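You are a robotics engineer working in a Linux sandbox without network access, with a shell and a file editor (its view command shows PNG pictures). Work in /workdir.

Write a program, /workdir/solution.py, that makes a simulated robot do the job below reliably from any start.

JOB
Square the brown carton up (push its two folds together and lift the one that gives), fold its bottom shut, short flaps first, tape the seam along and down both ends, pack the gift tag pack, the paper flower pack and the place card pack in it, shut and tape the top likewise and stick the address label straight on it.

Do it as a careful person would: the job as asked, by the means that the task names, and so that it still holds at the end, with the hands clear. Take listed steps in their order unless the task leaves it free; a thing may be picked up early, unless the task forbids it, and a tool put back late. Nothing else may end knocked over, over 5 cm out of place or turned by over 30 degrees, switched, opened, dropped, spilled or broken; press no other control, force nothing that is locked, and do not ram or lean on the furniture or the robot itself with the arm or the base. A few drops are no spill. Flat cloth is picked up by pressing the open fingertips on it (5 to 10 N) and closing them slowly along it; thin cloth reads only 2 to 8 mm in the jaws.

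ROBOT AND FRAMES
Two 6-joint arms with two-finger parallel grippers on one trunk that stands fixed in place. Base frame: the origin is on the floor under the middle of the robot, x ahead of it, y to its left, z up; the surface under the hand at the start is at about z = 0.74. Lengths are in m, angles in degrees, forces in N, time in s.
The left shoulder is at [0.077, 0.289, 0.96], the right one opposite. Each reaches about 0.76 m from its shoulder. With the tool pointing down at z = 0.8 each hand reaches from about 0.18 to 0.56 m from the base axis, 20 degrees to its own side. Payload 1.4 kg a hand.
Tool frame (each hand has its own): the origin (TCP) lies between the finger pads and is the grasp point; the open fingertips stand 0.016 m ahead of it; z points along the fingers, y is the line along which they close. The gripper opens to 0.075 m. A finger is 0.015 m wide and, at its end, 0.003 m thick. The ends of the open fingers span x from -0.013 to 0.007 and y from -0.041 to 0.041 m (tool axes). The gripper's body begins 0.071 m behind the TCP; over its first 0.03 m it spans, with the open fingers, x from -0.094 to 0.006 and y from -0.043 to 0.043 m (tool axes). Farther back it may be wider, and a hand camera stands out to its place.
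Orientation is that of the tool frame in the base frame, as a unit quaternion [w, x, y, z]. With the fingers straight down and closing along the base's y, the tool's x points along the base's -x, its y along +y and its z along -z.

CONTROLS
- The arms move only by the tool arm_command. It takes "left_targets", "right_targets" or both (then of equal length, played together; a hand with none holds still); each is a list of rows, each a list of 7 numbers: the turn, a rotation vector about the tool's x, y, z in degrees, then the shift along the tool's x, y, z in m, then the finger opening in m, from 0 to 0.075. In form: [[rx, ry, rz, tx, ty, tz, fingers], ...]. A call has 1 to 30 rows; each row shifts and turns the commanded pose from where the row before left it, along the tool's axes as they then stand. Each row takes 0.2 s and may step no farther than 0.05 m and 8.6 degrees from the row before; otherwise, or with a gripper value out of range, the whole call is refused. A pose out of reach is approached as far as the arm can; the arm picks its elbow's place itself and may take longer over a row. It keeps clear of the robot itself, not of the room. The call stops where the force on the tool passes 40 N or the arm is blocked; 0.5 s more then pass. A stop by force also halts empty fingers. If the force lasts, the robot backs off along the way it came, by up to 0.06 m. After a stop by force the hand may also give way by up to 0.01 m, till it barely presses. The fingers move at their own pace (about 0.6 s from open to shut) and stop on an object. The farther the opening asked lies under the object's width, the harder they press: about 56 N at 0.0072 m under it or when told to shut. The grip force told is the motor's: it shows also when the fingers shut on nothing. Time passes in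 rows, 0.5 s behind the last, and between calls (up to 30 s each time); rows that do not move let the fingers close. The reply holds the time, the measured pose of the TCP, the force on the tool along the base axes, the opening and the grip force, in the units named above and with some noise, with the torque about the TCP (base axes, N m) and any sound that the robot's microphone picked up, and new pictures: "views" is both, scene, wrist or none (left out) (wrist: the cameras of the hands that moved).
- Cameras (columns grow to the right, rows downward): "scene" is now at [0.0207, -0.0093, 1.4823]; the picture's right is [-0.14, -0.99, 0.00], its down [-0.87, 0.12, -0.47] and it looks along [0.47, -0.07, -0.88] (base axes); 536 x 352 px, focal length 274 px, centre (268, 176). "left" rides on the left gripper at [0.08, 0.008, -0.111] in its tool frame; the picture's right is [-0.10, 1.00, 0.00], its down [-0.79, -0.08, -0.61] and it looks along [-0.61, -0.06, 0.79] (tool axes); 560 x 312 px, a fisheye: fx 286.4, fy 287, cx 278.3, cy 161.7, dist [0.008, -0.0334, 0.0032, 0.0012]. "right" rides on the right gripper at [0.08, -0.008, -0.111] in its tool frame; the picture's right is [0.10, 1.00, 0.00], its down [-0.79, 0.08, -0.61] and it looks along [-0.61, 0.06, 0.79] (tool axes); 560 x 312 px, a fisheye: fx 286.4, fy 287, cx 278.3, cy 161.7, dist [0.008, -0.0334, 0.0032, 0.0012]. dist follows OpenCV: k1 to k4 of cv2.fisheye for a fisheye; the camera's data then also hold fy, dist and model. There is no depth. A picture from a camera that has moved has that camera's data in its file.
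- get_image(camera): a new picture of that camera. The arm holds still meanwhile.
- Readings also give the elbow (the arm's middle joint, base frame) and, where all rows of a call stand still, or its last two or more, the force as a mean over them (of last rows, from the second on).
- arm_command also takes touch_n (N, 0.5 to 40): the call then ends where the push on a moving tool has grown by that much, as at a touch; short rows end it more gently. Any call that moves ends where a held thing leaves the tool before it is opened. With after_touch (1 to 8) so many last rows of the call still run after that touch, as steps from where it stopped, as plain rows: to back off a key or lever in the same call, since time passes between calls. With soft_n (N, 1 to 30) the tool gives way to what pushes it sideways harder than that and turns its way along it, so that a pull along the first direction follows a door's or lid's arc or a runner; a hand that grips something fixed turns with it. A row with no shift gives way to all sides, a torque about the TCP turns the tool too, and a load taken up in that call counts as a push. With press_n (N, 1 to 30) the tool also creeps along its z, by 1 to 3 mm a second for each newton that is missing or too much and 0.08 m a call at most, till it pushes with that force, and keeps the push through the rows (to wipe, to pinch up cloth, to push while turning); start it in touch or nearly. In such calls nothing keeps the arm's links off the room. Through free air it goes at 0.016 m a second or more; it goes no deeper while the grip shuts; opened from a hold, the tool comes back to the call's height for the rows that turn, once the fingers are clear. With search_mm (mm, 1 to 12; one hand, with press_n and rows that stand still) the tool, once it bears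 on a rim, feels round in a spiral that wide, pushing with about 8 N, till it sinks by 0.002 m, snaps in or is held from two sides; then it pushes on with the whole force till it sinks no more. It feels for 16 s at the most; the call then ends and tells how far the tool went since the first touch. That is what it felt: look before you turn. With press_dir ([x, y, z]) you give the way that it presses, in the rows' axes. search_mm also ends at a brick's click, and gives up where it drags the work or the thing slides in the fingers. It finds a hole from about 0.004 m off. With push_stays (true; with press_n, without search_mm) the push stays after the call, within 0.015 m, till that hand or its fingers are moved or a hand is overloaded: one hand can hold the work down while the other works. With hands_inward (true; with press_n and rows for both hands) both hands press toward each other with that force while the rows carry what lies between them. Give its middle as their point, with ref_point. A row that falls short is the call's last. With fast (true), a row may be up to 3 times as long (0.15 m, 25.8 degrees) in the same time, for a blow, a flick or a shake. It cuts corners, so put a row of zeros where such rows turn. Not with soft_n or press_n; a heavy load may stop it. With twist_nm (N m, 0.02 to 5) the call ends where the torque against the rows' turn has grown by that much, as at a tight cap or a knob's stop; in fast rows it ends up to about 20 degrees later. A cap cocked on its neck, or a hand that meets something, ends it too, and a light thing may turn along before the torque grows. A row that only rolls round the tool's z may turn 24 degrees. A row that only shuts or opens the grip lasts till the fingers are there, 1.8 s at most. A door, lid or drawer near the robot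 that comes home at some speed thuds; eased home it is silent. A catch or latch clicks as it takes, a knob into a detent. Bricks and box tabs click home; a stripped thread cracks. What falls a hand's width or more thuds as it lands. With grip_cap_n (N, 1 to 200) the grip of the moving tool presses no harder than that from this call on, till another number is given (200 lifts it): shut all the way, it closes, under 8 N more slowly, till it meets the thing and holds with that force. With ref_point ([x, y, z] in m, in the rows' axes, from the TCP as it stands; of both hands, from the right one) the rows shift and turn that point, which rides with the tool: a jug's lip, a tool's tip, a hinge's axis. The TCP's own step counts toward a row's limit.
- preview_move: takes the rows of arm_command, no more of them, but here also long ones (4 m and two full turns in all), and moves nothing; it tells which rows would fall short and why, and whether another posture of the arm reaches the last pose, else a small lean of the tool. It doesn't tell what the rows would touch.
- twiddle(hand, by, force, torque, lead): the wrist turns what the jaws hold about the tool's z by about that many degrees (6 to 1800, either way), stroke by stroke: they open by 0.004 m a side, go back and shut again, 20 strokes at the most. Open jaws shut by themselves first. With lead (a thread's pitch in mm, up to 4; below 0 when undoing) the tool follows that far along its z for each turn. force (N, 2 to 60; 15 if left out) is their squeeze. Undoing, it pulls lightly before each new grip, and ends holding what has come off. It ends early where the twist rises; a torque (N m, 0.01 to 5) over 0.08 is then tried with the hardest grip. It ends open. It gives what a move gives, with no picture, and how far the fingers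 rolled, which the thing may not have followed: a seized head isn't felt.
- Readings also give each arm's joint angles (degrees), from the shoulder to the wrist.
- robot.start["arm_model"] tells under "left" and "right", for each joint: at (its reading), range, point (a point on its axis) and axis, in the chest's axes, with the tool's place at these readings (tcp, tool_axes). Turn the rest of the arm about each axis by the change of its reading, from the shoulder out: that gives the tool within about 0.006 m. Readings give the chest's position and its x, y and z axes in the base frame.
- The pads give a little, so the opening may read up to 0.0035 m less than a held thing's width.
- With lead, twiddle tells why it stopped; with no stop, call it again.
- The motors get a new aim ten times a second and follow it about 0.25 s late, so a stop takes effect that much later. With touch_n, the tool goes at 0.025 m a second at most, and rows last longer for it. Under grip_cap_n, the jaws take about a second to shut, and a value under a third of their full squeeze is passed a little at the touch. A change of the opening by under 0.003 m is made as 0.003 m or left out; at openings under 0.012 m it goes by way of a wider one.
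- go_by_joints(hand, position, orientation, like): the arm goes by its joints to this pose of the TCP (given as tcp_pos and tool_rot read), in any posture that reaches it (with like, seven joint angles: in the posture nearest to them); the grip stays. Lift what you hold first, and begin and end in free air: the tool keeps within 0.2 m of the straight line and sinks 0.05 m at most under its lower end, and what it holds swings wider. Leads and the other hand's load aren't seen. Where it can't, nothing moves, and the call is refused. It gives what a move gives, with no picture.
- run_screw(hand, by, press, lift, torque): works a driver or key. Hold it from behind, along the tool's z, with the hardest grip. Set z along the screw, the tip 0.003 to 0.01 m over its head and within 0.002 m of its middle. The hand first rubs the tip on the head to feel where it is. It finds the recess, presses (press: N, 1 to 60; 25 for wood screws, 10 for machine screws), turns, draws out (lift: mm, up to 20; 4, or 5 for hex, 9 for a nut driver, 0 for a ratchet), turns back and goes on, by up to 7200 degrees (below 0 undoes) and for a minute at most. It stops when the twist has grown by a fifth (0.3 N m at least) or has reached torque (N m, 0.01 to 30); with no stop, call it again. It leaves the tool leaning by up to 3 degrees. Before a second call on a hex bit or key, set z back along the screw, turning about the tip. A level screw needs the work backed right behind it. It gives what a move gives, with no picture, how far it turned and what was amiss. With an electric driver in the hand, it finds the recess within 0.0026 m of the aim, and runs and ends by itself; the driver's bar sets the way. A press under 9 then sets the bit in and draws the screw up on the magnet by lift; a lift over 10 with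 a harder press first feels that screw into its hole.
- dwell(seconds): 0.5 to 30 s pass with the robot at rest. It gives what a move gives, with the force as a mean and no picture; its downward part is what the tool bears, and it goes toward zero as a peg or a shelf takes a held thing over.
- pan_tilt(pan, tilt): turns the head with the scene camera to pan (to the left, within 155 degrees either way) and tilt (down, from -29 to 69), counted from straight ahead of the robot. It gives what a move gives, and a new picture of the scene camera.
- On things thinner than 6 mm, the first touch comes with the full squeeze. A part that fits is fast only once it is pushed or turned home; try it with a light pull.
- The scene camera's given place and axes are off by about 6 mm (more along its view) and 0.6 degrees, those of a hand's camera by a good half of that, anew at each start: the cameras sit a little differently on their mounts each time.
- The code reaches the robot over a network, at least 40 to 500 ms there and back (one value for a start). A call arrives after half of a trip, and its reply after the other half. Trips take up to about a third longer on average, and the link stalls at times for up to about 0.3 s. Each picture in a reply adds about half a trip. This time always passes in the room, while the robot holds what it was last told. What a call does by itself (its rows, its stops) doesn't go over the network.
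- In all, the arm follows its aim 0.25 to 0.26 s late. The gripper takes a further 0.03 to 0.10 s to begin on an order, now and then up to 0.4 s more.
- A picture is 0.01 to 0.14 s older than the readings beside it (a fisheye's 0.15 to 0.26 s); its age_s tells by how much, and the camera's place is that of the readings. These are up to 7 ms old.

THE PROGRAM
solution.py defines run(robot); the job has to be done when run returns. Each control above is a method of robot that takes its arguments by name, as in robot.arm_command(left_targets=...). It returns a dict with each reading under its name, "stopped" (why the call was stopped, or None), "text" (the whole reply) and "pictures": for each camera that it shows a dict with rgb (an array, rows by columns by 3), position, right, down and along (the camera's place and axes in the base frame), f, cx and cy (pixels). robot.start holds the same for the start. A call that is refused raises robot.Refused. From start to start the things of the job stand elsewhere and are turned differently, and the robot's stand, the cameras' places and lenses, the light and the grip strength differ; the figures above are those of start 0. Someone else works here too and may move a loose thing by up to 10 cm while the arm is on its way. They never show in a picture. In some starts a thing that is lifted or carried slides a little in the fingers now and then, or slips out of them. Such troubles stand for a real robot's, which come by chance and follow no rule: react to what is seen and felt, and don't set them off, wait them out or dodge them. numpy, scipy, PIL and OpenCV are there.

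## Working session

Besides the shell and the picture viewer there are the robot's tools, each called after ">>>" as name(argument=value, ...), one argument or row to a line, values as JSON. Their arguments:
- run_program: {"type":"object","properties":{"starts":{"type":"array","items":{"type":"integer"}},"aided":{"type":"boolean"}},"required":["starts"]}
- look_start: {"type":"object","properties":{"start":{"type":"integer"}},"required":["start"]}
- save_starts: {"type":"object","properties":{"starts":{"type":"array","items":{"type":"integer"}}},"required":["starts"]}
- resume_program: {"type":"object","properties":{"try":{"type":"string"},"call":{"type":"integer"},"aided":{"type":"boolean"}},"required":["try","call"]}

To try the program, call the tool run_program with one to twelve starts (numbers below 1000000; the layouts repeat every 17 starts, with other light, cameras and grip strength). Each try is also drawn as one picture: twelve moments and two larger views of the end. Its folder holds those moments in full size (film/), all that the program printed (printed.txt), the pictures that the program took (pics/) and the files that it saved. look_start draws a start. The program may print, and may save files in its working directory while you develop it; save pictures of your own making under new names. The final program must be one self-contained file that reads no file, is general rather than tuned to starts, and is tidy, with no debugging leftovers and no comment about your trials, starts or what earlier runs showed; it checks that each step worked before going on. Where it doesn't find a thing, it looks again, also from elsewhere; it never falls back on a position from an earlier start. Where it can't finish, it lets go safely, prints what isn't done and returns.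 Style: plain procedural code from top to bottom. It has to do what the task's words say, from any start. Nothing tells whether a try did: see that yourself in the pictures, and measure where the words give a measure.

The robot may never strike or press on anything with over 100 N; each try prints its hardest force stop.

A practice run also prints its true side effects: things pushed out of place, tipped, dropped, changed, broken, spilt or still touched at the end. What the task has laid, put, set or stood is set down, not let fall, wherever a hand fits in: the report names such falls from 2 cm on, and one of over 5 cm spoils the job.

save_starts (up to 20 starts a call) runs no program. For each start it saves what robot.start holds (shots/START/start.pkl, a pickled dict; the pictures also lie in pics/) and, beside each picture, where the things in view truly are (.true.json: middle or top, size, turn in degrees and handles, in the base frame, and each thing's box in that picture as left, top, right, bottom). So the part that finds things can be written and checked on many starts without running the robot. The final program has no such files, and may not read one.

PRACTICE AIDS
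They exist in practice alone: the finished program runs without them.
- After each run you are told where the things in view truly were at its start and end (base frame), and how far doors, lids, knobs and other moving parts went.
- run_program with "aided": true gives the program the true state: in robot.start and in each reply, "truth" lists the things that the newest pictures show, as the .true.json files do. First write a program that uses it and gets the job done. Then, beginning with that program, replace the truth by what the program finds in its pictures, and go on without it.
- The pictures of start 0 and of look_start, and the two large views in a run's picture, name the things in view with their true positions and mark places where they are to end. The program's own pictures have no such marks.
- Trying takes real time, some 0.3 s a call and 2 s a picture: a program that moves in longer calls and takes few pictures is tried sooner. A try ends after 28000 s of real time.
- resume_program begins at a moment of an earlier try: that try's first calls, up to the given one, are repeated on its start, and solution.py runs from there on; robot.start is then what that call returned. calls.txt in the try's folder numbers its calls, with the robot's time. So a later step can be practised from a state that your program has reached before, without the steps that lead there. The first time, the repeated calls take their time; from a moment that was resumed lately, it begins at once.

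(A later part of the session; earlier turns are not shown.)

View /workdir/pics/a.png

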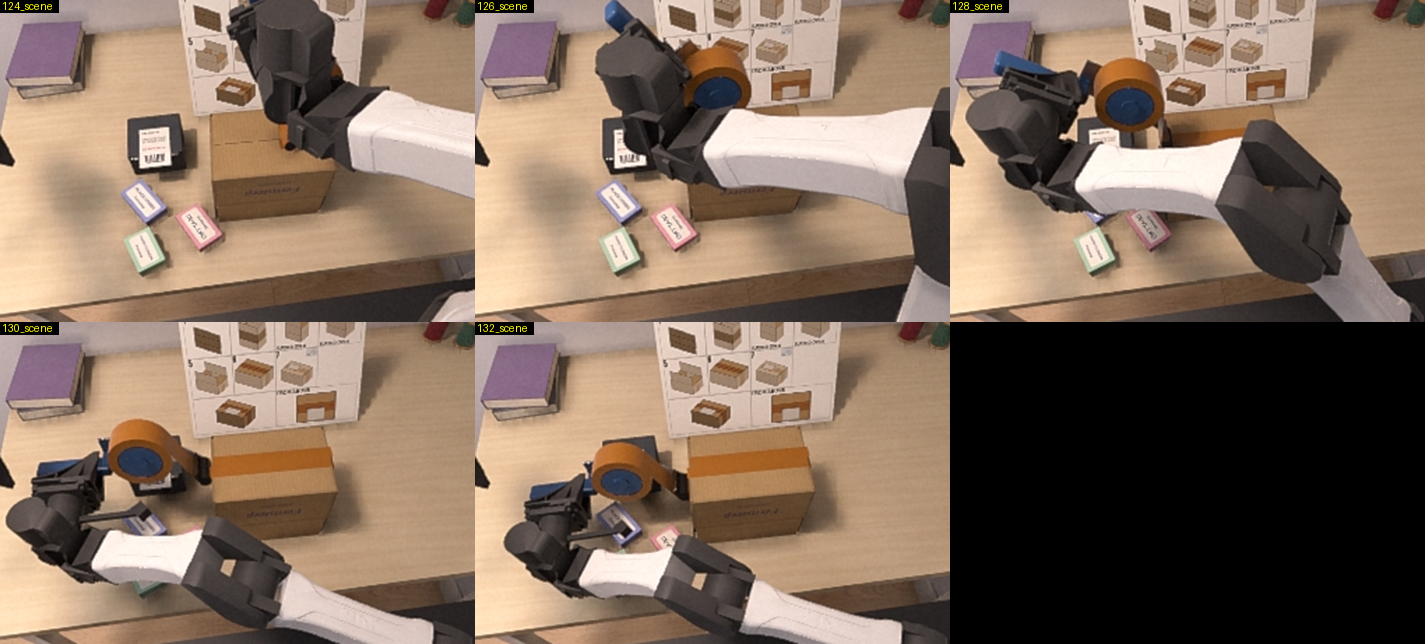

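```bash
cd /workdir; ls dev runs | head -120; cat dev/kin.py
```

```text
dev:
b.sh
cam.py
dq.py
dv.py
e1.py
e2.py
e3.py
e4.py
e5.py
e6.py
e7.py
geo.py
job.py
kin.py
lay.py
lib0.py
mont.py
mot.py
p1.py
p2.py
proxy.py
s1.py
s2.py
s3.py
s4.py
s5.py
sv.py
t1.py
t2.py
t3.py
t4.py
t5.py
v.py

runs:
002_start0
003_start0
004_start0
005_start0
006_start0
007_start0
008_start0
009_start0
010_start0
011_start0
012_start0
013_start0
014_start0
015_start0
016_start0
017_start0
018_start0
019_start0
020_start0
021_start1
021_start5
021_start6
021_start7
021_start8
021_start9
022_start0
023_start0
024_start0
025_start0
026_start0
027_start0
028_start0
029_start0
030_start0
031_start0
032_start0
033_start0
034_start0
035_start0
036_start0
import math
import numpy as np
import cv2
from scipy.optimize import minimize
from scipy.spatial.transform import Rotation as Rot

X, Y, Z = np.eye(3)
HANDS = ('left', 'right')
SIDE = {'left': 1.0, 'right': -1.0}
J_LO = np.array([-140., -80., 24., -87., 8., -115.])
J_HI = np.array([165., 110., 172., 83., 172., 115.])
WRIST = np.array([0.044, 0, 0.1665])
TABLE = 0.74


def vec(*v):
    return np.array(v, float)


def unit(v):
    v = np.asarray(v, float)
    return v / np.linalg.norm(v)


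def rot(axis, deg):
    return Rot.from_rotvec(unit(axis) * math.radians(deg)).as_matrix()


def rotvec(R):
    return np.degrees(Rot.from_matrix(R).as_rotvec())


def quat_to_mat(q):
    return Rot.from_quat([q[1], q[2], q[3], q[0]]).as_matrix()


def mat_to_quat(R):
    q = Rot.from_matrix(R).as_quat()
    return [float(q[3]), float(q[0]), float(q[1]), float(q[2])]


def frame(z, x):
    z = unit(z)
    x = np.asarray(x, float)
    x = unit(x - z * (x @ z))
    return np.column_stack([x, np.cross(z, x), z])


def fk(h, q, links=False):
    s = SIDE[h]
    az = -s * q[0]
    A = rot(Z, az)
    base = vec(0.06, 0.3 * s, 0.96)
    sh = base + A @ vec(0.02, 0, 0)
    R2 = A @ rot(Y, q[1])
    el = sh + R2 @ vec(0, 0, 0.264)
    R3 = R2 @ rot(Y, q[2])
    w4 = el + R3 @ vec(-0.06, 0, 0.245)
    R4 = R3 @ rot(Y, q[3])
    w5 = w4 + R4 @ vec(0, 0, 0.074)
    R5 = R4 @ rot(X, -s * (q[4] - 90))
    R = R5 @ rot(Z, -s * q[5])
    p = w5 + R @ vec(0.044, 0, 0.1665)
    if links:
        return p, R, [sh, el, w4, w5]
    return p, R


def ik(h, p, R):
    """Joint angles, and by how many degrees they stay inside their ranges (below 0: out of reach)."""
    s = SIDE[h]
    w = p - R @ WRIST - (0.06, 0.3 * s, 0.96)
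    az = math.atan2(w[1], w[0])
    c, n = math.cos(az), math.sin(az)
    x, _, z = R.T @ np.array([[c, -n, 0], [n, c, 0], [0, 0, 1]])
    pitch = (math.atan2(z[0], z[2]) + 1) % (2 * math.pi) - 1
    side = math.asin(max(-1, min(1, -z[1])))
    cp, sp, cs, ss = math.cos(pitch), math.sin(pitch), math.cos(side), math.sin(side)
    roll = math.atan2(x @ (sp * ss, cs, cp * ss), x @ (cp, 0, -sp))
    u, v = math.hypot(w[0], w[1]) - 0.02 - 0.074 * sp, w[2] - 0.074 * cp
    a, b, d = 0.264, math.hypot(0.245, 0.06), math.hypot(u, v)
    bend = math.acos(max(-1, min(1, (d * d - a * a - b * b) / (2 * a * b))))
    q2 = math.atan2(u, v) - math.atan2(b * math.sin(bend), a + b * math.cos(bend))
    q3 = bend + math.atan2(0.06, 0.245)
    q = np.degrees([-s * az, q2, q3, pitch - q2 - q3, math.pi / 2 - s * side, -s * roll])
    return q, min((q - J_LO).min(), (J_HI - q).min()) - max(0.0, d - a - b) * 1000


def jacobian(h, q):
    p, R = fk(h, q)
    J = np.zeros((6, 6))
    for i in range(6):
        p1, R1 = fk(h, q + np.eye(6)[i] * 0.01)
        J[:3, i] = (p1 - p) / math.radians(0.01)
        J[3:, i] = rotvec(R1 @ R.T) / 0.01
    return J


KP = np.array([320., 350., 280., 12., 12., 12.])


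def loaded(h, p, R, f, at=None, f2=None, at2=None):
    """The pose to command so that the hand, held at p and R, pushes with force f at point at."""
    q, _ = ik(h, p, R)
    w = np.zeros(6)
    for g, a in ((f, at), (f2, at2)):
        if g is not None:
            g = np.asarray(g, float)
            w += np.concatenate([g, np.zeros(3) if a is None else np.cross(a - p, g)])
    return fk(h, q + np.degrees(jacobian(h, q).T @ w / KP))


def hand_points(opening):
    """Points on the hand's skin in the tool frame, the ends of the fingers left out."""
    pts = []
    for z in np.arange(-0.01, -0.072, -0.012):
        back, thick = max(z - 0.025, -0.095), 0.003 + 0.26 * (0.016 - z)
        pts += [(x, s * (opening / 2 + thick), z) for x in np.linspace(0.006, back, int(-back / 0.016) + 2) for s in (1, -1)]
    pts += [(x, y, z) for x in np.linspace(-0.095, 0.005, 7) for y in np.linspace(-0.043, 0.043, 6) for z in (-0.07, -0.093)]
    pts += [(-0.045 + 0.03 * math.cos(a), 0.03 * math.sin(a), z) for a in np.arange(8) * math.pi / 4 for z in np.arange(-0.11, -0.2, -0.02)]
    pts += [(x, 0, -0.122) for x in np.arange(0, 0.07, 0.015)]
    pts += [(x, y, z) for x in (0.07, 0.088, 0.105) for y in (-0.022, 0, 0.022) for z in (-0.104, -0.138)]
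    return np.array(pts)


def clearance(pts, boxes):
    """How far each point lies outside the table and the boxes (middle, axes, half sizes)."""
    d = pts[:, 2] - TABLE
    for c, A, half in boxes:
        e = np.abs((pts - c) @ A) - half
        d = np.minimum(d, np.linalg.norm(np.maximum(e, 0), axis=1) + np.minimum(e.max(1), 0))
    return d


def posture(h, tips, wishes, opening=0.0, boxes=(), stiff=(1, 1, 1), room=0.012, margin=10):
    """The turn of the tool, in its own axes, that brings the wished orientations within reach and clear of the boxes."""
    skin = hand_points(opening)

    def cost(v):
        D = Rot.from_rotvec(np.radians(v)).as_matrix()
        total = ((v * stiff) ** 2).sum() * 0.02
        for tip, wish in zip(tips, wishes):
            R = wish @ D
            p = tip - R[:, 2] * 0.016
            w = p - R @ WRIST
            total += max(0, margin - ik(h, p, R)[1]) ** 2 + (1000 * max(0, min(0.2 - w[0], 0.97 - w[2]))) ** 2
            total += (1000 * max(0, room - clearance(skin @ R.T + p, boxes).min())) ** 2
        return total
    v = minimize(cost, np.zeros(3), method='Nelder-Mead',
                 options=dict(initial_simplex=np.vstack([np.zeros(3), 15 * np.eye(3)]) - 4, xatol=0.5, fatol=0.3, maxfev=150)).x
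    return Rot.from_rotvec(np.radians(v)).as_matrix()
```

```bash
cd /workdir; cat dev/mot.py dev/job.py dev/p2.py dev/proxy.py dev/b.sh dev/cam.py
```

```text
np.set_printoptions(precision=4, suppress=True, linewidth=200)
S = {}
DOWN = frame(-Z, -X)


def init(robot):
    S['robot'] = robot
    S['last'] = robot.start
    S['cmd'] = {h: pose(h) for h in HANDS}
    S['grip'] = {h: float(np.clip(robot.start[h + '_finger_gap'], 0, 0.075)) for h in HANDS}
    for h in HANDS:
        if robot.start[h + '_gripper_force'] > 3:
            S['grip'][h] = 0.0
    S['n'] = 0


def pose(h):
    r = S['last']
    return np.array(r[h + '_tcp_pos'], float), quat_to_mat(r[h + '_tool_rot'])


def force(h):
    return np.array(S['last'][h + '_ft_force'])


def gap(h):
    return S['last'][h + '_finger_gap']


def go(left=None, right=None, step=0.035, turn=8.0, hold=0, tag='', **kw):
    """left, right: a waypoint (p, R, g) or a list of them; None in a waypoint keeps the value."""
    ways = {h: (w if isinstance(w, list) else [w]) for h, w in (('left', left), ('right', right)) if w is not None}
    count = max(len(w) for w in ways.values())
    cur = {h: (S['cmd'][h][0], S['cmd'][h][1], S['grip'][h]) for h in ways}
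    rows = {h: [] for h in ways}
    worst = {h: (99, None) for h in ways}
    for k in range(count):
        nxt = {}
        n = 1
        for h, w in ways.items():
            t = tuple(w[min(k, len(w) - 1)]) + (None, None)
            nxt[h] = tuple(cur[h][i] if t[i] is None else (np.asarray(t[i], float) if i < 2 else t[i]) for i in range(3))
            n = max(n, math.ceil(np.linalg.norm(nxt[h][0] - cur[h][0]) / step - 1e-6),
                    math.ceil(np.linalg.norm(rotvec(cur[h][1].T @ nxt[h][1])) / turn - 1e-6))
        for h in ways:
            p, R, _ = cur[h]
            dp = (nxt[h][0] - p) / n
            rv = rotvec(R.T @ nxt[h][1]) / n
            for i in range(n):
                rows[h].append([float(v) for v in (*rv, *(R.T @ dp), nxt[h][2])])
                R = R @ Rot.from_rotvec(np.radians(rv)).as_matrix()
                p = p + dp
                q, m = ik(h, p, R)
                if m < worst[h][0]:
                    worst[h] = (m, q.round(0))
        cur = nxt
    for h in ways:
        rows[h] += [[0.0] * 6 + [float(cur[h][2])]] * hold
        if worst[h][0] < 0:
            print('   !! reach', h, round(worst[h][0], 1), worst[h][1])
    total = len(next(iter(rows.values())))
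    views = kw.pop('views', None)
    for i in range(0, total, 30):
        extra = dict(kw)
        if views and i + 30 >= total:
            extra['views'] = views
        r = S['robot'].arm_command(**{h + '_targets': rows[h][i:i + 30] for h in ways}, **extra)
        S['last'] = r
        S['n'] += 1
        if r['stopped']:
            break
    odd = [l for l in r['text'].split('\n') if not l.startswith(('t:', 'left_', 'right_', 'chest', 'head', 'left joints', 'right joints', 'pictures'))]
    odd = [l for l in odd if not l.startswith('stops so far')]
    for h in ways:
        S['grip'][h] = cur[h][2]
        pm, Rm = pose(h)
        S['cmd'][h] = (pm, Rm) if r['stopped'] or 'short' in r['text'] or 'press_n' in kw or 'soft_n' in kw else cur[h][:2]
        S.get("quiet") or print("#%d t%.0f" % (S["n"], r["t"]), tag, h[0], pm.round(3), 'e', ((pm - cur[h][0]) * 1000).round(0), rotvec(Rm @ cur[h][1].T).round(0), 'F', r[h + '_ft_force'], 'g', r[h + '_finger_gap'], r[h + '_gripper_force'])
    log('go', tag, {h: cur[h] for h in ways}, r)
    if odd:
        print('    ', ' | '.join(odd)[:400])
    return r


def shot(cam):
    r = S['robot'].get_image(camera=cam)
    S['n'] += 1
    print('#%d' % S['n'], 'pic', cam)
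    S['pic'] = r
    log('pic', cam, None, r)
    return r


def log(kind, tag, cmd, r):
    import pickle
    with open('log.pkl', 'ab') as f:
        pickle.dump((S['n'], kind, tag, cmd, {k: v for k, v in r.items() if k != 'pictures'}, {c: {a: b for a, b in p.items() if a != 'rgb'} for c, p in r.get('pictures', {}).items()}), f)


def tipat(p, R):
    return np.asarray(p, float) - R[:, 2] * 0.016


def push(h, tip, R, f, g=None):
    return (*loaded(h, tipat(tip, R), R, f, np.asarray(tip, float)), g)


def truth(r=None, only=''):
    r = r or S.get('pic')
    out = []
    for t in r.get('truth', []):
        if only in t['name']:
            n = t['name'].replace('brown carton', 'C').replace(' flap', '').replace('bottom', 'B').replace('top', 'T')
            if 'now' in t:
                out.append('%s %.1f' % (n, t['now']))
            elif 'centre' in t and (only or 'pack' not in n and 'feeder' not in n and 'leaflet' not in n):
                out.append('%s %s y%.0f t%s' % (n, t['centre'], t['yaw'], t['tilt']))
            elif 'top' in t:
                out.append('%s %s' % (n, t['top']))
    print('     T:', '; '.join(out))


CAM_P = {'left': vec(0.08, 0.008, -0.111), 'right': vec(0.08, -0.008, -0.111)}


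def look_pose(h, cam, target, off=20):
    """Tool pose that puts the camera at cam, with target off degrees above the picture's middle."""
    d = unit(np.asarray(target) - cam)
    a = math.radians(37.6 - off)
    dt = vec(-math.sin(a), 0, math.cos(a))
    best = None
    for k in range(0, 360, 10):
        F = frame(d, rot(d, k) @ np.cross(d, vec(0.3, 0.5, 0.8)))
        R = F @ frame(dt, X).T
        p = cam - R @ CAM_P[h]
        q, m = ik(h, p, R)
        low = min((p + R @ vec(x, y, z))[2] for x, y, z in [(0, .04, .016), (0, -.04, .016), (-.094, .045, -.07), (-.094, -.045, -.07)])
        sc = min(m, 15) + min(low - 0.82, 0) * 300 - abs(q[5]) * 0.02
        if best is None or sc > best[0]:
            best = (sc, p, R, m, low)
    print('look', best[1], best[3], best[4])
    return best[1], best[2]


def jway(h, p, R, g=None, via=()):
    """Waypoints that lead to a pose along a straight line in joint space."""
    qs = [ik(h, *S['cmd'][h])[0]] + [np.array(v, float) for v in via] + [ik(h, p, R)[0]]
    out = []
    for a, b in zip(qs, qs[1:]):
        n = max(1, math.ceil(np.abs(b - a).max() / 6))
        out += [(*fk(h, a + (b - a) * (i + 1) / n), g) for i in range(n)]
    return out


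GP = vec(-0.195, 0.033, -0.007)
GR = frame(-Z, X)


def gun_axes(u, e):
    e = math.radians(e)
    gx = -(u * math.cos(e) + Z * math.sin(e))
    gy = -u * math.sin(e) + Z * math.cos(e)
    return np.column_stack([gx, gy, np.cross(gx, gy)])


def gun_way(o, G, f=(0, 0, 0)):
    o = np.asarray(o, float)
    return (*loaded('right', o + G @ GP, G @ GR, f, o, [0, 0, 4.0], o + G @ vec(-0.11, 0.04, 0)), 0.0)


def gun_read():
    p, R = pose('right')
    G = R @ GR.T
    return p - G @ GP, G


def tru(r=None):
    r = r or shot('scene')
    T = {t['name']: t for t in r['truth']}
    S.setdefault('T', {}).update(T)
    return T


def report(tag=''):
    T = tru()
    a = [t['now'] if 'back' not in n else 180 - t['now'] for n, t in T.items() if n.endswith('wall')]
    fl = ['%s%s %.0f' % (n.split()[2][0], n.split()[3][0].upper(), t['now']) for n, t in T.items() if 'flap' in n]
    c = T.get('brown carton', {})
    print('   ', tag, 'wall', np.round(a[:1], 1), c.get('centre'), c.get('yaw'), c.get('tilt'), 'in', T.get('brown carton inside', {}).get('top'), ' '.join(sorted(fl, key=lambda s: s[1] + s[0])),
          [t for n, t in T.items() if 'tape' in n and 'gun' not in n])
    return T


PARK_G = rot(Z, 35)
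PARK_O = vec(0.36, -0.58, 0.769) - PARK_G @ vec(-0.2, 0.033, 0)


def park_gun():
    t = S['T']['blue tape gun']
    G = rot(Z, t['yaw'])
    o = np.array(t['centre']) + G @ vec(0.141, -0.05, 0)
    hold = vec(-0.213, 0.033, -0.005)
    p0, p1 = o + G @ hold, PARK_O + PARK_G @ hold
    go(right=[(p0 + Z * 0.09, G @ DOWN, 0.06), (p0, G @ DOWN)])
    go(right=(None, None, 0.0), hold=2)
    go(right=[(p0 + Z * 0.035, G @ DOWN), (p1 + Z * 0.035, PARK_G @ DOWN), (p1, PARK_G @ DOWN)], step=0.02)
    go(right=(None, None, 0.06), hold=2)
    go(right=(p1 + Z * 0.09, None))


def square(over=138, shift=0.055):
    t = S['T']['brown carton']
    W = rot(Z, t['yaw'] + 90)
    a, b = W[:, 0], W[:, 1]
    fold = np.array([*t['centre'][:2], 0]) + b * 0.11

    def at(y, z):
        return fold + b * y + Z * z

    def tilt(d):
        return W @ rot(X, d) @ rot(Y, -20) @ DOWN

    def arc(th, tr, f, shift=0.0, d=0.012):
        an = math.radians(th)
        R = tilt(tr)
        c = at(shift - 0.207 - 0.152 * math.cos(an), 0.744 + 0.152 * math.sin(an))
        return push('right', c + d * R[:, 2] - 0.004 * W @ rot(X, tr) @ Y, R, W @ vec(*f))

    def lf(tl, f, shift=0.0, z=0.745, fz=-6):
        return push('left', at(0.006 + shift, z), tilt(-tl), W @ vec(0, -f, fz))
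    RL, RR = tilt(-20), tilt(3)
    go(left=(tipat(at(0.004, 0.80), RL), RL, 0.0), right=(tipat(at(-0.38, 0.82), RR), RR, 0.0))
    go(left=(tipat(at(0.006, 0.75), RL), RL, 0.0), right=(tipat(at(-0.38, 0.75), RR), RR, 0.0), step=0.02)
    go(left=lf(20, 2), right=push('right', at(-0.378, 0.742), RR, [0, 0, -2]), step=0.01)
    go(left=lf(20, 18), right=push('right', at(-0.358, 0.742), RR, W @ vec(0, 22, -1)), step=0.012, turn=4)
    go(left=[lf(20, 18), lf(20, 11), lf(20, 6, fz=-4), lf(20, 3, fz=-2), lf(20, 2, z=0.747, fz=0)],
       right=[arc(9, 3, [0, 22, -1], 0, 0.008), arc(16, 3, [0, 14, -1]), arc(30, 0, [0, 8, -1]), arc(45, -5, [0, 4, -1]), arc(60, -15, [0, 3, -1])], step=0.012, turn=4)
    go(left=[lf(20, 2, z=0.752, fz=0), lf(22, 2, z=0.76, fz=0)], right=[arc(72, -22, [0, 3, -1]), arc(84, -30, [0, 3, -1])], step=0.012, turn=4)
    report('84')
    go(left=lf(25, 3, -shift, z=0.76, fz=0), right=arc(84, -30, [0, 2, -1], -shift), step=0.012, turn=4)
    report('shifted')
    go(left=lf(35, 1, -shift + 0.002, z=0.756, fz=0), right=arc(98, -40, [0, 3, -8], -shift), step=0.012, turn=4)
    report('98')
    R = tilt(-35)
    go(left=[(tipat(at(0.035 - shift, 0.81), R), R), (tipat(at(0.16, 0.92) - a * 0.05, R), R)])
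    go(right=[arc(th, -35, [0, 1, -4], -shift) for th in (115, 128, over)], step=0.012, turn=4)
    S['robot'].dwell(seconds=8)
    report('over')
    go(right=[arc(th, -30, [0, 0, -1], -shift) for th in (120, 105, 90)] + [(tipat(at(-0.25 - shift, 0.91), tilt(-25)), tilt(-25)), (tipat(at(-0.30 - shift, 0.93), tilt(-10)), tilt(-10))], step=0.015, turn=5)
    return report('rest')


def clasp_pose(h, spin):
    s = SIDE[h]
    if h == 'left':
        return rot(Y, spin - 60) @ rot(X, -60) @ rot(Z, -90) @ DOWN
    return rot(Y, spin - 72) @ rot(X, 50) @ rot(Z, -90) @ DOWN


def turn_over(c0, yaw0, c1, yaw1, way):
    """Takes the carton between both hands by its ends and gives it a quarter turn about its length."""
    s0, s1 = (0, 90) if way > 0 else (90, 0)

    def hands(c, yaw, spin, out, f):
        W = rot(Z, yaw)
        return {h: push(h, c + W @ Y * SIDE[h] * (0.111 + out), W @ clasp_pose(h, spin), W @ Y * -SIDE[h] * f + Z * 0.5 * (f > 0), 0.04) for h in HANDS}

    def run(ways, **kw):
        go(**{h: [w[h] for w in ways] for h in HANDS}, **kw)
    top = 0.897
    w = hands(vec(c0[0], c0[1], 0.93), yaw0, s0, 0.05, 0)
    J = {h: jway(h, *w[h]) for h in HANDS}
    go(**J, turn=8.5, step=0.045)
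    run([hands(c0, yaw0, s0, 0.03, 0)])
    run([hands(c0, yaw0, s0, 0.0, 1), hands(c0, yaw0, s0, 0.0, 7)], step=0.01)
    ways = []
    for k in np.linspace(0, 1, 7):
        c = c0 + (c1 - c0) * k
        c[2] = top - 0.015 * (k in (0, 1))
        ways.append(hands(c, yaw0 + (yaw1 - yaw0) * k, s0 + (s1 - s0) * k, 0, 7))
    run(ways + [hands(c1 - Z * 0.004, yaw1, s1, 0, 7)], step=0.015, turn=5)
    report('turned')
    run([hands(c1, yaw1, s1, 0, 0), hands(c1, yaw1, s1, 0.04, 0)], step=0.012)


def stand_up(c0, yaw0, c1, yaw1):
    """Pinches the upper flap that faces the robot and stands the carton on its far end."""
    def pinch(hinge, yaw, slope, g, out=0.0):
        F = rot(Z, yaw) @ rot(Y, slope)
        z = F @ rot(Z, -10) @ X
        return hinge - F[:, 0] * (0.052 + out), frame(z, np.cross(-F[:, 2], z)), g
    W0, W1 = rot(Z, yaw0), rot(Z, yaw1)
    h0 = vec(*c0[:2], 0.894) + W0 @ vec(-0.0455, 0, 0)
    low = h0 + W0 @ vec(-0.012, 0, -0.022)
    go(right=jway('right', *pinch(low + Z * 0.02, yaw0, 35, 0.07, 0.07)), step=0.045, turn=8.5)
    go(right=[pinch(low, yaw0, 35, 0.07, 0.04), pinch(low, yaw0, 35, 0.07)], step=0.02)
    go(right=pinch(h0, yaw0, 35, 0.0), hold=3, step=0.01)
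    report('pinched')
    foot = vec(*c1[:2], TABLE) + W1 @ vec(-0.075, 0, 0)

    def over(t, lift=0.0):
        return foot + W1 @ rot(Y, t) @ vec(-0.167, 0, 0.15) + Z * lift
    mid = (h0 + over(68)) / 2
    go(right=[pinch(vec(mid[0], mid[1], 0.96), (yaw0 + yaw1) / 2, 60, 0.0), pinch(over(68, 0.02), yaw1, 75, 0.0)], step=0.02, turn=6)
    report('hung')
    go(right=[pinch(over(68), yaw1, 75, 0.0), pinch(over(78), yaw1, 76, 0.0), pinch(over(90), yaw1, 76, 0.0)], step=0.012, turn=5)
    report('stood')
    go(right=pinch(over(90), yaw1, 76, 0.05), hold=2)
    go(right=pinch(over(90), yaw1, 65, 0.05, 0.055), step=0.02)
    report('free')


def short_flaps(c, yaw, rim, over=130, wait=6):
    W = rot(Z, yaw)

    def tip(h, a, r=0.047, out=0.0):
        s = SIDE[h]
        F = W @ rot(X, s * a)
        return vec(*c[:2], rim - 0.004) + W @ Y * s * 0.108 + F @ vec(0, s * (0.004 + out), r)
    R = {}
    for h in HANDS:
        wish = W @ rot(X, -SIDE[h] * 38) @ rot(Z, -SIDE[h] * 90) @ DOWN
        R[h] = wish @ posture(h, [tip(h, 0, out=0.03), tip(h, 60), tip(h, over)], [wish] * 3, stiff=(1, 3, 1))
        print(h, rotvec(wish.T @ R[h]))

    def way(h, *a, **k):
        return tipat(tip(h, *a, **k), R[h]), R[h], 0.0
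    go(**{h: jway(h, *way(h, 0, 0.10, 0.04)) for h in HANDS}, step=0.045, turn=8.5)
    go(**{h: [way(h, 0, out=0.03)] for h in HANDS}, step=0.02)
    go(**{h: [way(h, 0)] + [way(h, a) for a in (15, 30, 45)] for h in HANDS}, step=0.01)
    report('45')
    go(**{h: [way(h, a) for a in (60, 75, 90)] for h in HANDS}, step=0.01)
    report('90')
    go(**{h: [way(h, a) for a in (105, 120, over)] for h in HANDS}, step=0.01)
    S['robot'].dwell(seconds=wait)
    report('over')
    go(**{h: [way(h, a) for a in (110, 90, 70, 50)] + [way(h, 30, 0.11, 0.02)] for h in HANDS}, step=0.015)
    report('rest')


def long_flaps(c, yaw, rim, wait=10):
    W = rot(Z, yaw)
    R = {'left': W @ rot(X, -45) @ rot(Y, -35) @ rot(Z, -90) @ DOWN, 'right': W @ rot(X, 46) @ rot(Y, -4) @ DOWN}

    def way(h, a, fu=0, fv=0, up=0.0):
        s, an = SIDE[h], math.radians(a)
        u = 0.076 * math.sin(an) - 0.025
        v = max(0.076 * math.cos(an) - 0.008, u / max(math.tan(an), 1e-3) + 0.003)
        return push(h, vec(*c[:2], rim + v + up) + W @ vec(s * (0.076 - u), s * 0.035, 0), R[h], W @ vec(-s * fu, 0, -fv), 0.0)

    def run(ways, **kw):
        go(**{h: [way(h, *w) for w in ways] for h in HANDS}, **kw)
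    go(**{h: [(S['cmd'][h][0] * (1, 1, 0) + Z * (rim + 0.11), None)] + jway(h, *way(h, 0, up=0.03)) for h in HANDS}, step=0.03)
    run([(0, 0, 0, 0.005), (0, 1, 1), (10, 2.5, 6), (20, 3, 8)], step=0.008)
    report('20')
    run([(32, 3, 8), (45, 2, 7)], step=0.01)
    report('45')
    run([(60, 1, 7), (75, 0.5, 7), (90, 0, 8)], step=0.01)
    S['robot'].dwell(seconds=wait)
    report('90')
    run([(75,), (60,), (50,), (45, 0, 0, 0.04)], step=0.015)
    report('rest')


def get_gun():
    t = S['T']['blue tape gun']
    G = rot(Z, t['yaw'])
    o = np.array(t['centre']) + G @ vec(0.141, -0.05, 0)
    go(right=jway('right', o + G @ GP + Z * 0.10, G @ GR, 0.06), turn=8.5, step=0.045)
    go(right=(o + G @ GP, G @ GR), step=0.02)
    go(right=(None, None, 0.0), hold=2)
    go(right=gun_way(o + Z * 0.17, G), step=0.03)


def hold_seam(c, yaw, rim, w=0.06, f=12):
    W = rot(Z, yaw)
    R = W @ rot(X, -48) @ rot(Z, -90) @ DOWN
    p = vec(*c[:2], rim) + W @ Y * w
    go(left=[(tipat(p + Z * 0.08, R), R, 0.045)])
    go(left=[push('left', p + Z * 0.04, R, -Z * 2), push('left', p + Z * 0.02, R, -Z * 8), push('left', p + Z * 0.003, R, -Z * f)], step=0.012)


def gun_true():
    T = S['T']
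    t = T.get('blue tape gun')
    o, G = gun_read()
    print('      gun read', o.round(3), 'true', t['centre'], 'exp', (o - G @ vec(0.141, -0.05, 0)).round(3), [n for n in T if 'tape' in n])


def run(robot):
    init(robot); S['quiet'] = 0
    c, yaw, rim = vec(0.4535, -0.1305, 0), -2, 0.907
    W = rot(Z, yaw); u = W @ Y
    def at(s, z): return c + u * s + Z * (rim + z + 0.012) + X * 0.0
    p, R = pose('left')
    go(left=[(p + vec(0, 0.03, 0.04), R), (p + vec(-0.02, 0.2, 0.07), R)])
    go(left=jway('left', vec(0.36, 0.46, 0.98), rot(X, -35) @ rot(Z, -20) @ DOWN), step=0.045)
    report('left gone')
    go(right=gun_way(at(0.04, 0.0135), gun_axes(u, 55), u * 2 - Z * 8), step=0.01)
    report('0.04'); gun_true()
    go(right=gun_way(at(0.095, 0.0135), gun_axes(u, 35), u * 2 - Z * 8), step=0.01)
    report('0.095'); gun_true()
    go(right=[gun_way(at(0.112, 0.0135), gun_axes(u, 25), u * 1 - Z * 5), gun_way(at(0.123, 0.008), gun_axes(u, 12), -Z * 3), gun_way(at(0.125, -0.005), gun_axes(u, 0), -u * 2 - Z * 2)], step=0.008)
    report('edge'); gun_true()
    go(right=gun_way(at(0.124, -0.05), gun_axes(u, -5), -u * 3 - Z * 2), step=0.008)
    report('wall'); gun_true()


import pickle as _pk, base64 as _b64


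class Proxy:
    """Dev only: counts calls and keeps the program's state before each of them."""

    def __init__(self, robot):
        self.r = robot
        self.start = robot.start
        self.n = RESUME_CALL

    def keep(self):
        st = {k: v for k, v in S.items() if k not in ('robot', 'last', 'pic')}
        with open('state.pkl', 'ab') as f:
            _pk.dump((self.n, st), f)

    def __getattr__(self, name):
        f = getattr(self.r, name)
        if name == 'Refused':
            return f

        def call(**kw):
            self.keep()
            r = f(**kw)
            self.n += 1
            return r
        return call


_init, _run = init, run


def init(robot):
    _init(robot)
    if RESUME:
        S.update(_pk.loads(_b64.b64decode(RESUME)))
    S['n'] = RESUME_CALL


def run(robot):
    p = Proxy(robot)
    try:
        _run(p)
    finally:
        p.keep()
#!/bin/bash
# b.sh X.py [RUN CALL]
cd /workdir/dev; cat kin.py cam.py mot.py job.py "$1" > ../solution.py
python3 - "$2" "$3" >> ../solution.py <<'PY'
import sys,glob,pickle,base64
if sys.argv[1]:
    run,call=int(sys.argv[1]),int(sys.argv[2])
    f=open(glob.glob('/workdir/runs/%03d_*'%run)[0]+'/state.pkl','rb'); st=None
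    while True:
        try: n,s=pickle.load(f)
        except EOFError: break
        if n==call: st=s
    assert st is not None
    print('\nRESUME_CALL=%d\nRESUME=%r'%(call,base64.b64encode(pickle.dumps(st))))
else: print('\nRESUME_CALL=0\nRESUME=None')
PY
cat proxy.py >> ../solution.py; python3 -m py_compile ../solution.py && date


def cam_axes(pic):
    return np.column_stack([unit(pic['right']), unit(pic['down']), unit(pic['along'])])


def project(pic, pts):
    """Pixels of points of the base frame."""
    c = (np.asarray(pts, float) - pic['position']) @ cam_axes(pic)
    if pic.get('model') == 'fisheye':
        r = np.hypot(c[..., 0], c[..., 1]) + 1e-12
        th = np.minimum(np.arctan2(r, c[..., 2]), 1.45)
        k = pic['dist']
        t2 = th * th
        s = th * (1 + t2 * (k[0] + t2 * (k[1] + t2 * (k[2] + t2 * k[3])))) / r
        return np.stack([pic['cx'] + pic['f'] * s * c[..., 0], pic['cy'] + pic['fy'] * s * c[..., 1]], -1)
    d = np.maximum(c[..., 2], 1e-3)
    return np.stack([pic['cx'] + pic['f'] * c[..., 0] / d, pic['cy'] + pic['f'] * c[..., 1] / d], -1)


def rays(pic, px):
    """Unit rays of the base frame through pixels."""
    px = np.asarray(px, float)
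    x = (px[..., 0] - pic['cx']) / pic['f']
    y = (px[..., 1] - pic['cy']) / pic.get('fy', pic['f'])
    if pic.get('model') == 'fisheye':
        r = np.hypot(x, y) + 1e-12
        k = pic['dist']
        th = r.copy()
        for _ in range(8):
            t2 = th * th
            th = r / (1 + t2 * (k[0] + t2 * (k[1] + t2 * (k[2] + t2 * k[3]))))
        c = np.stack([np.sin(th) * x / r, np.sin(th) * y / r, np.cos(th)], -1)
    else:
        c = np.stack([x, y, np.ones_like(x)], -1)
        c /= np.linalg.norm(c, axis=-1, keepdims=True)
    return c @ cam_axes(pic).T


def on_plane(pic, px, z):
    d = rays(pic, px)
    return pic['position'] + d * ((z - pic['position'][2]) / d[..., 2])[..., None]
```

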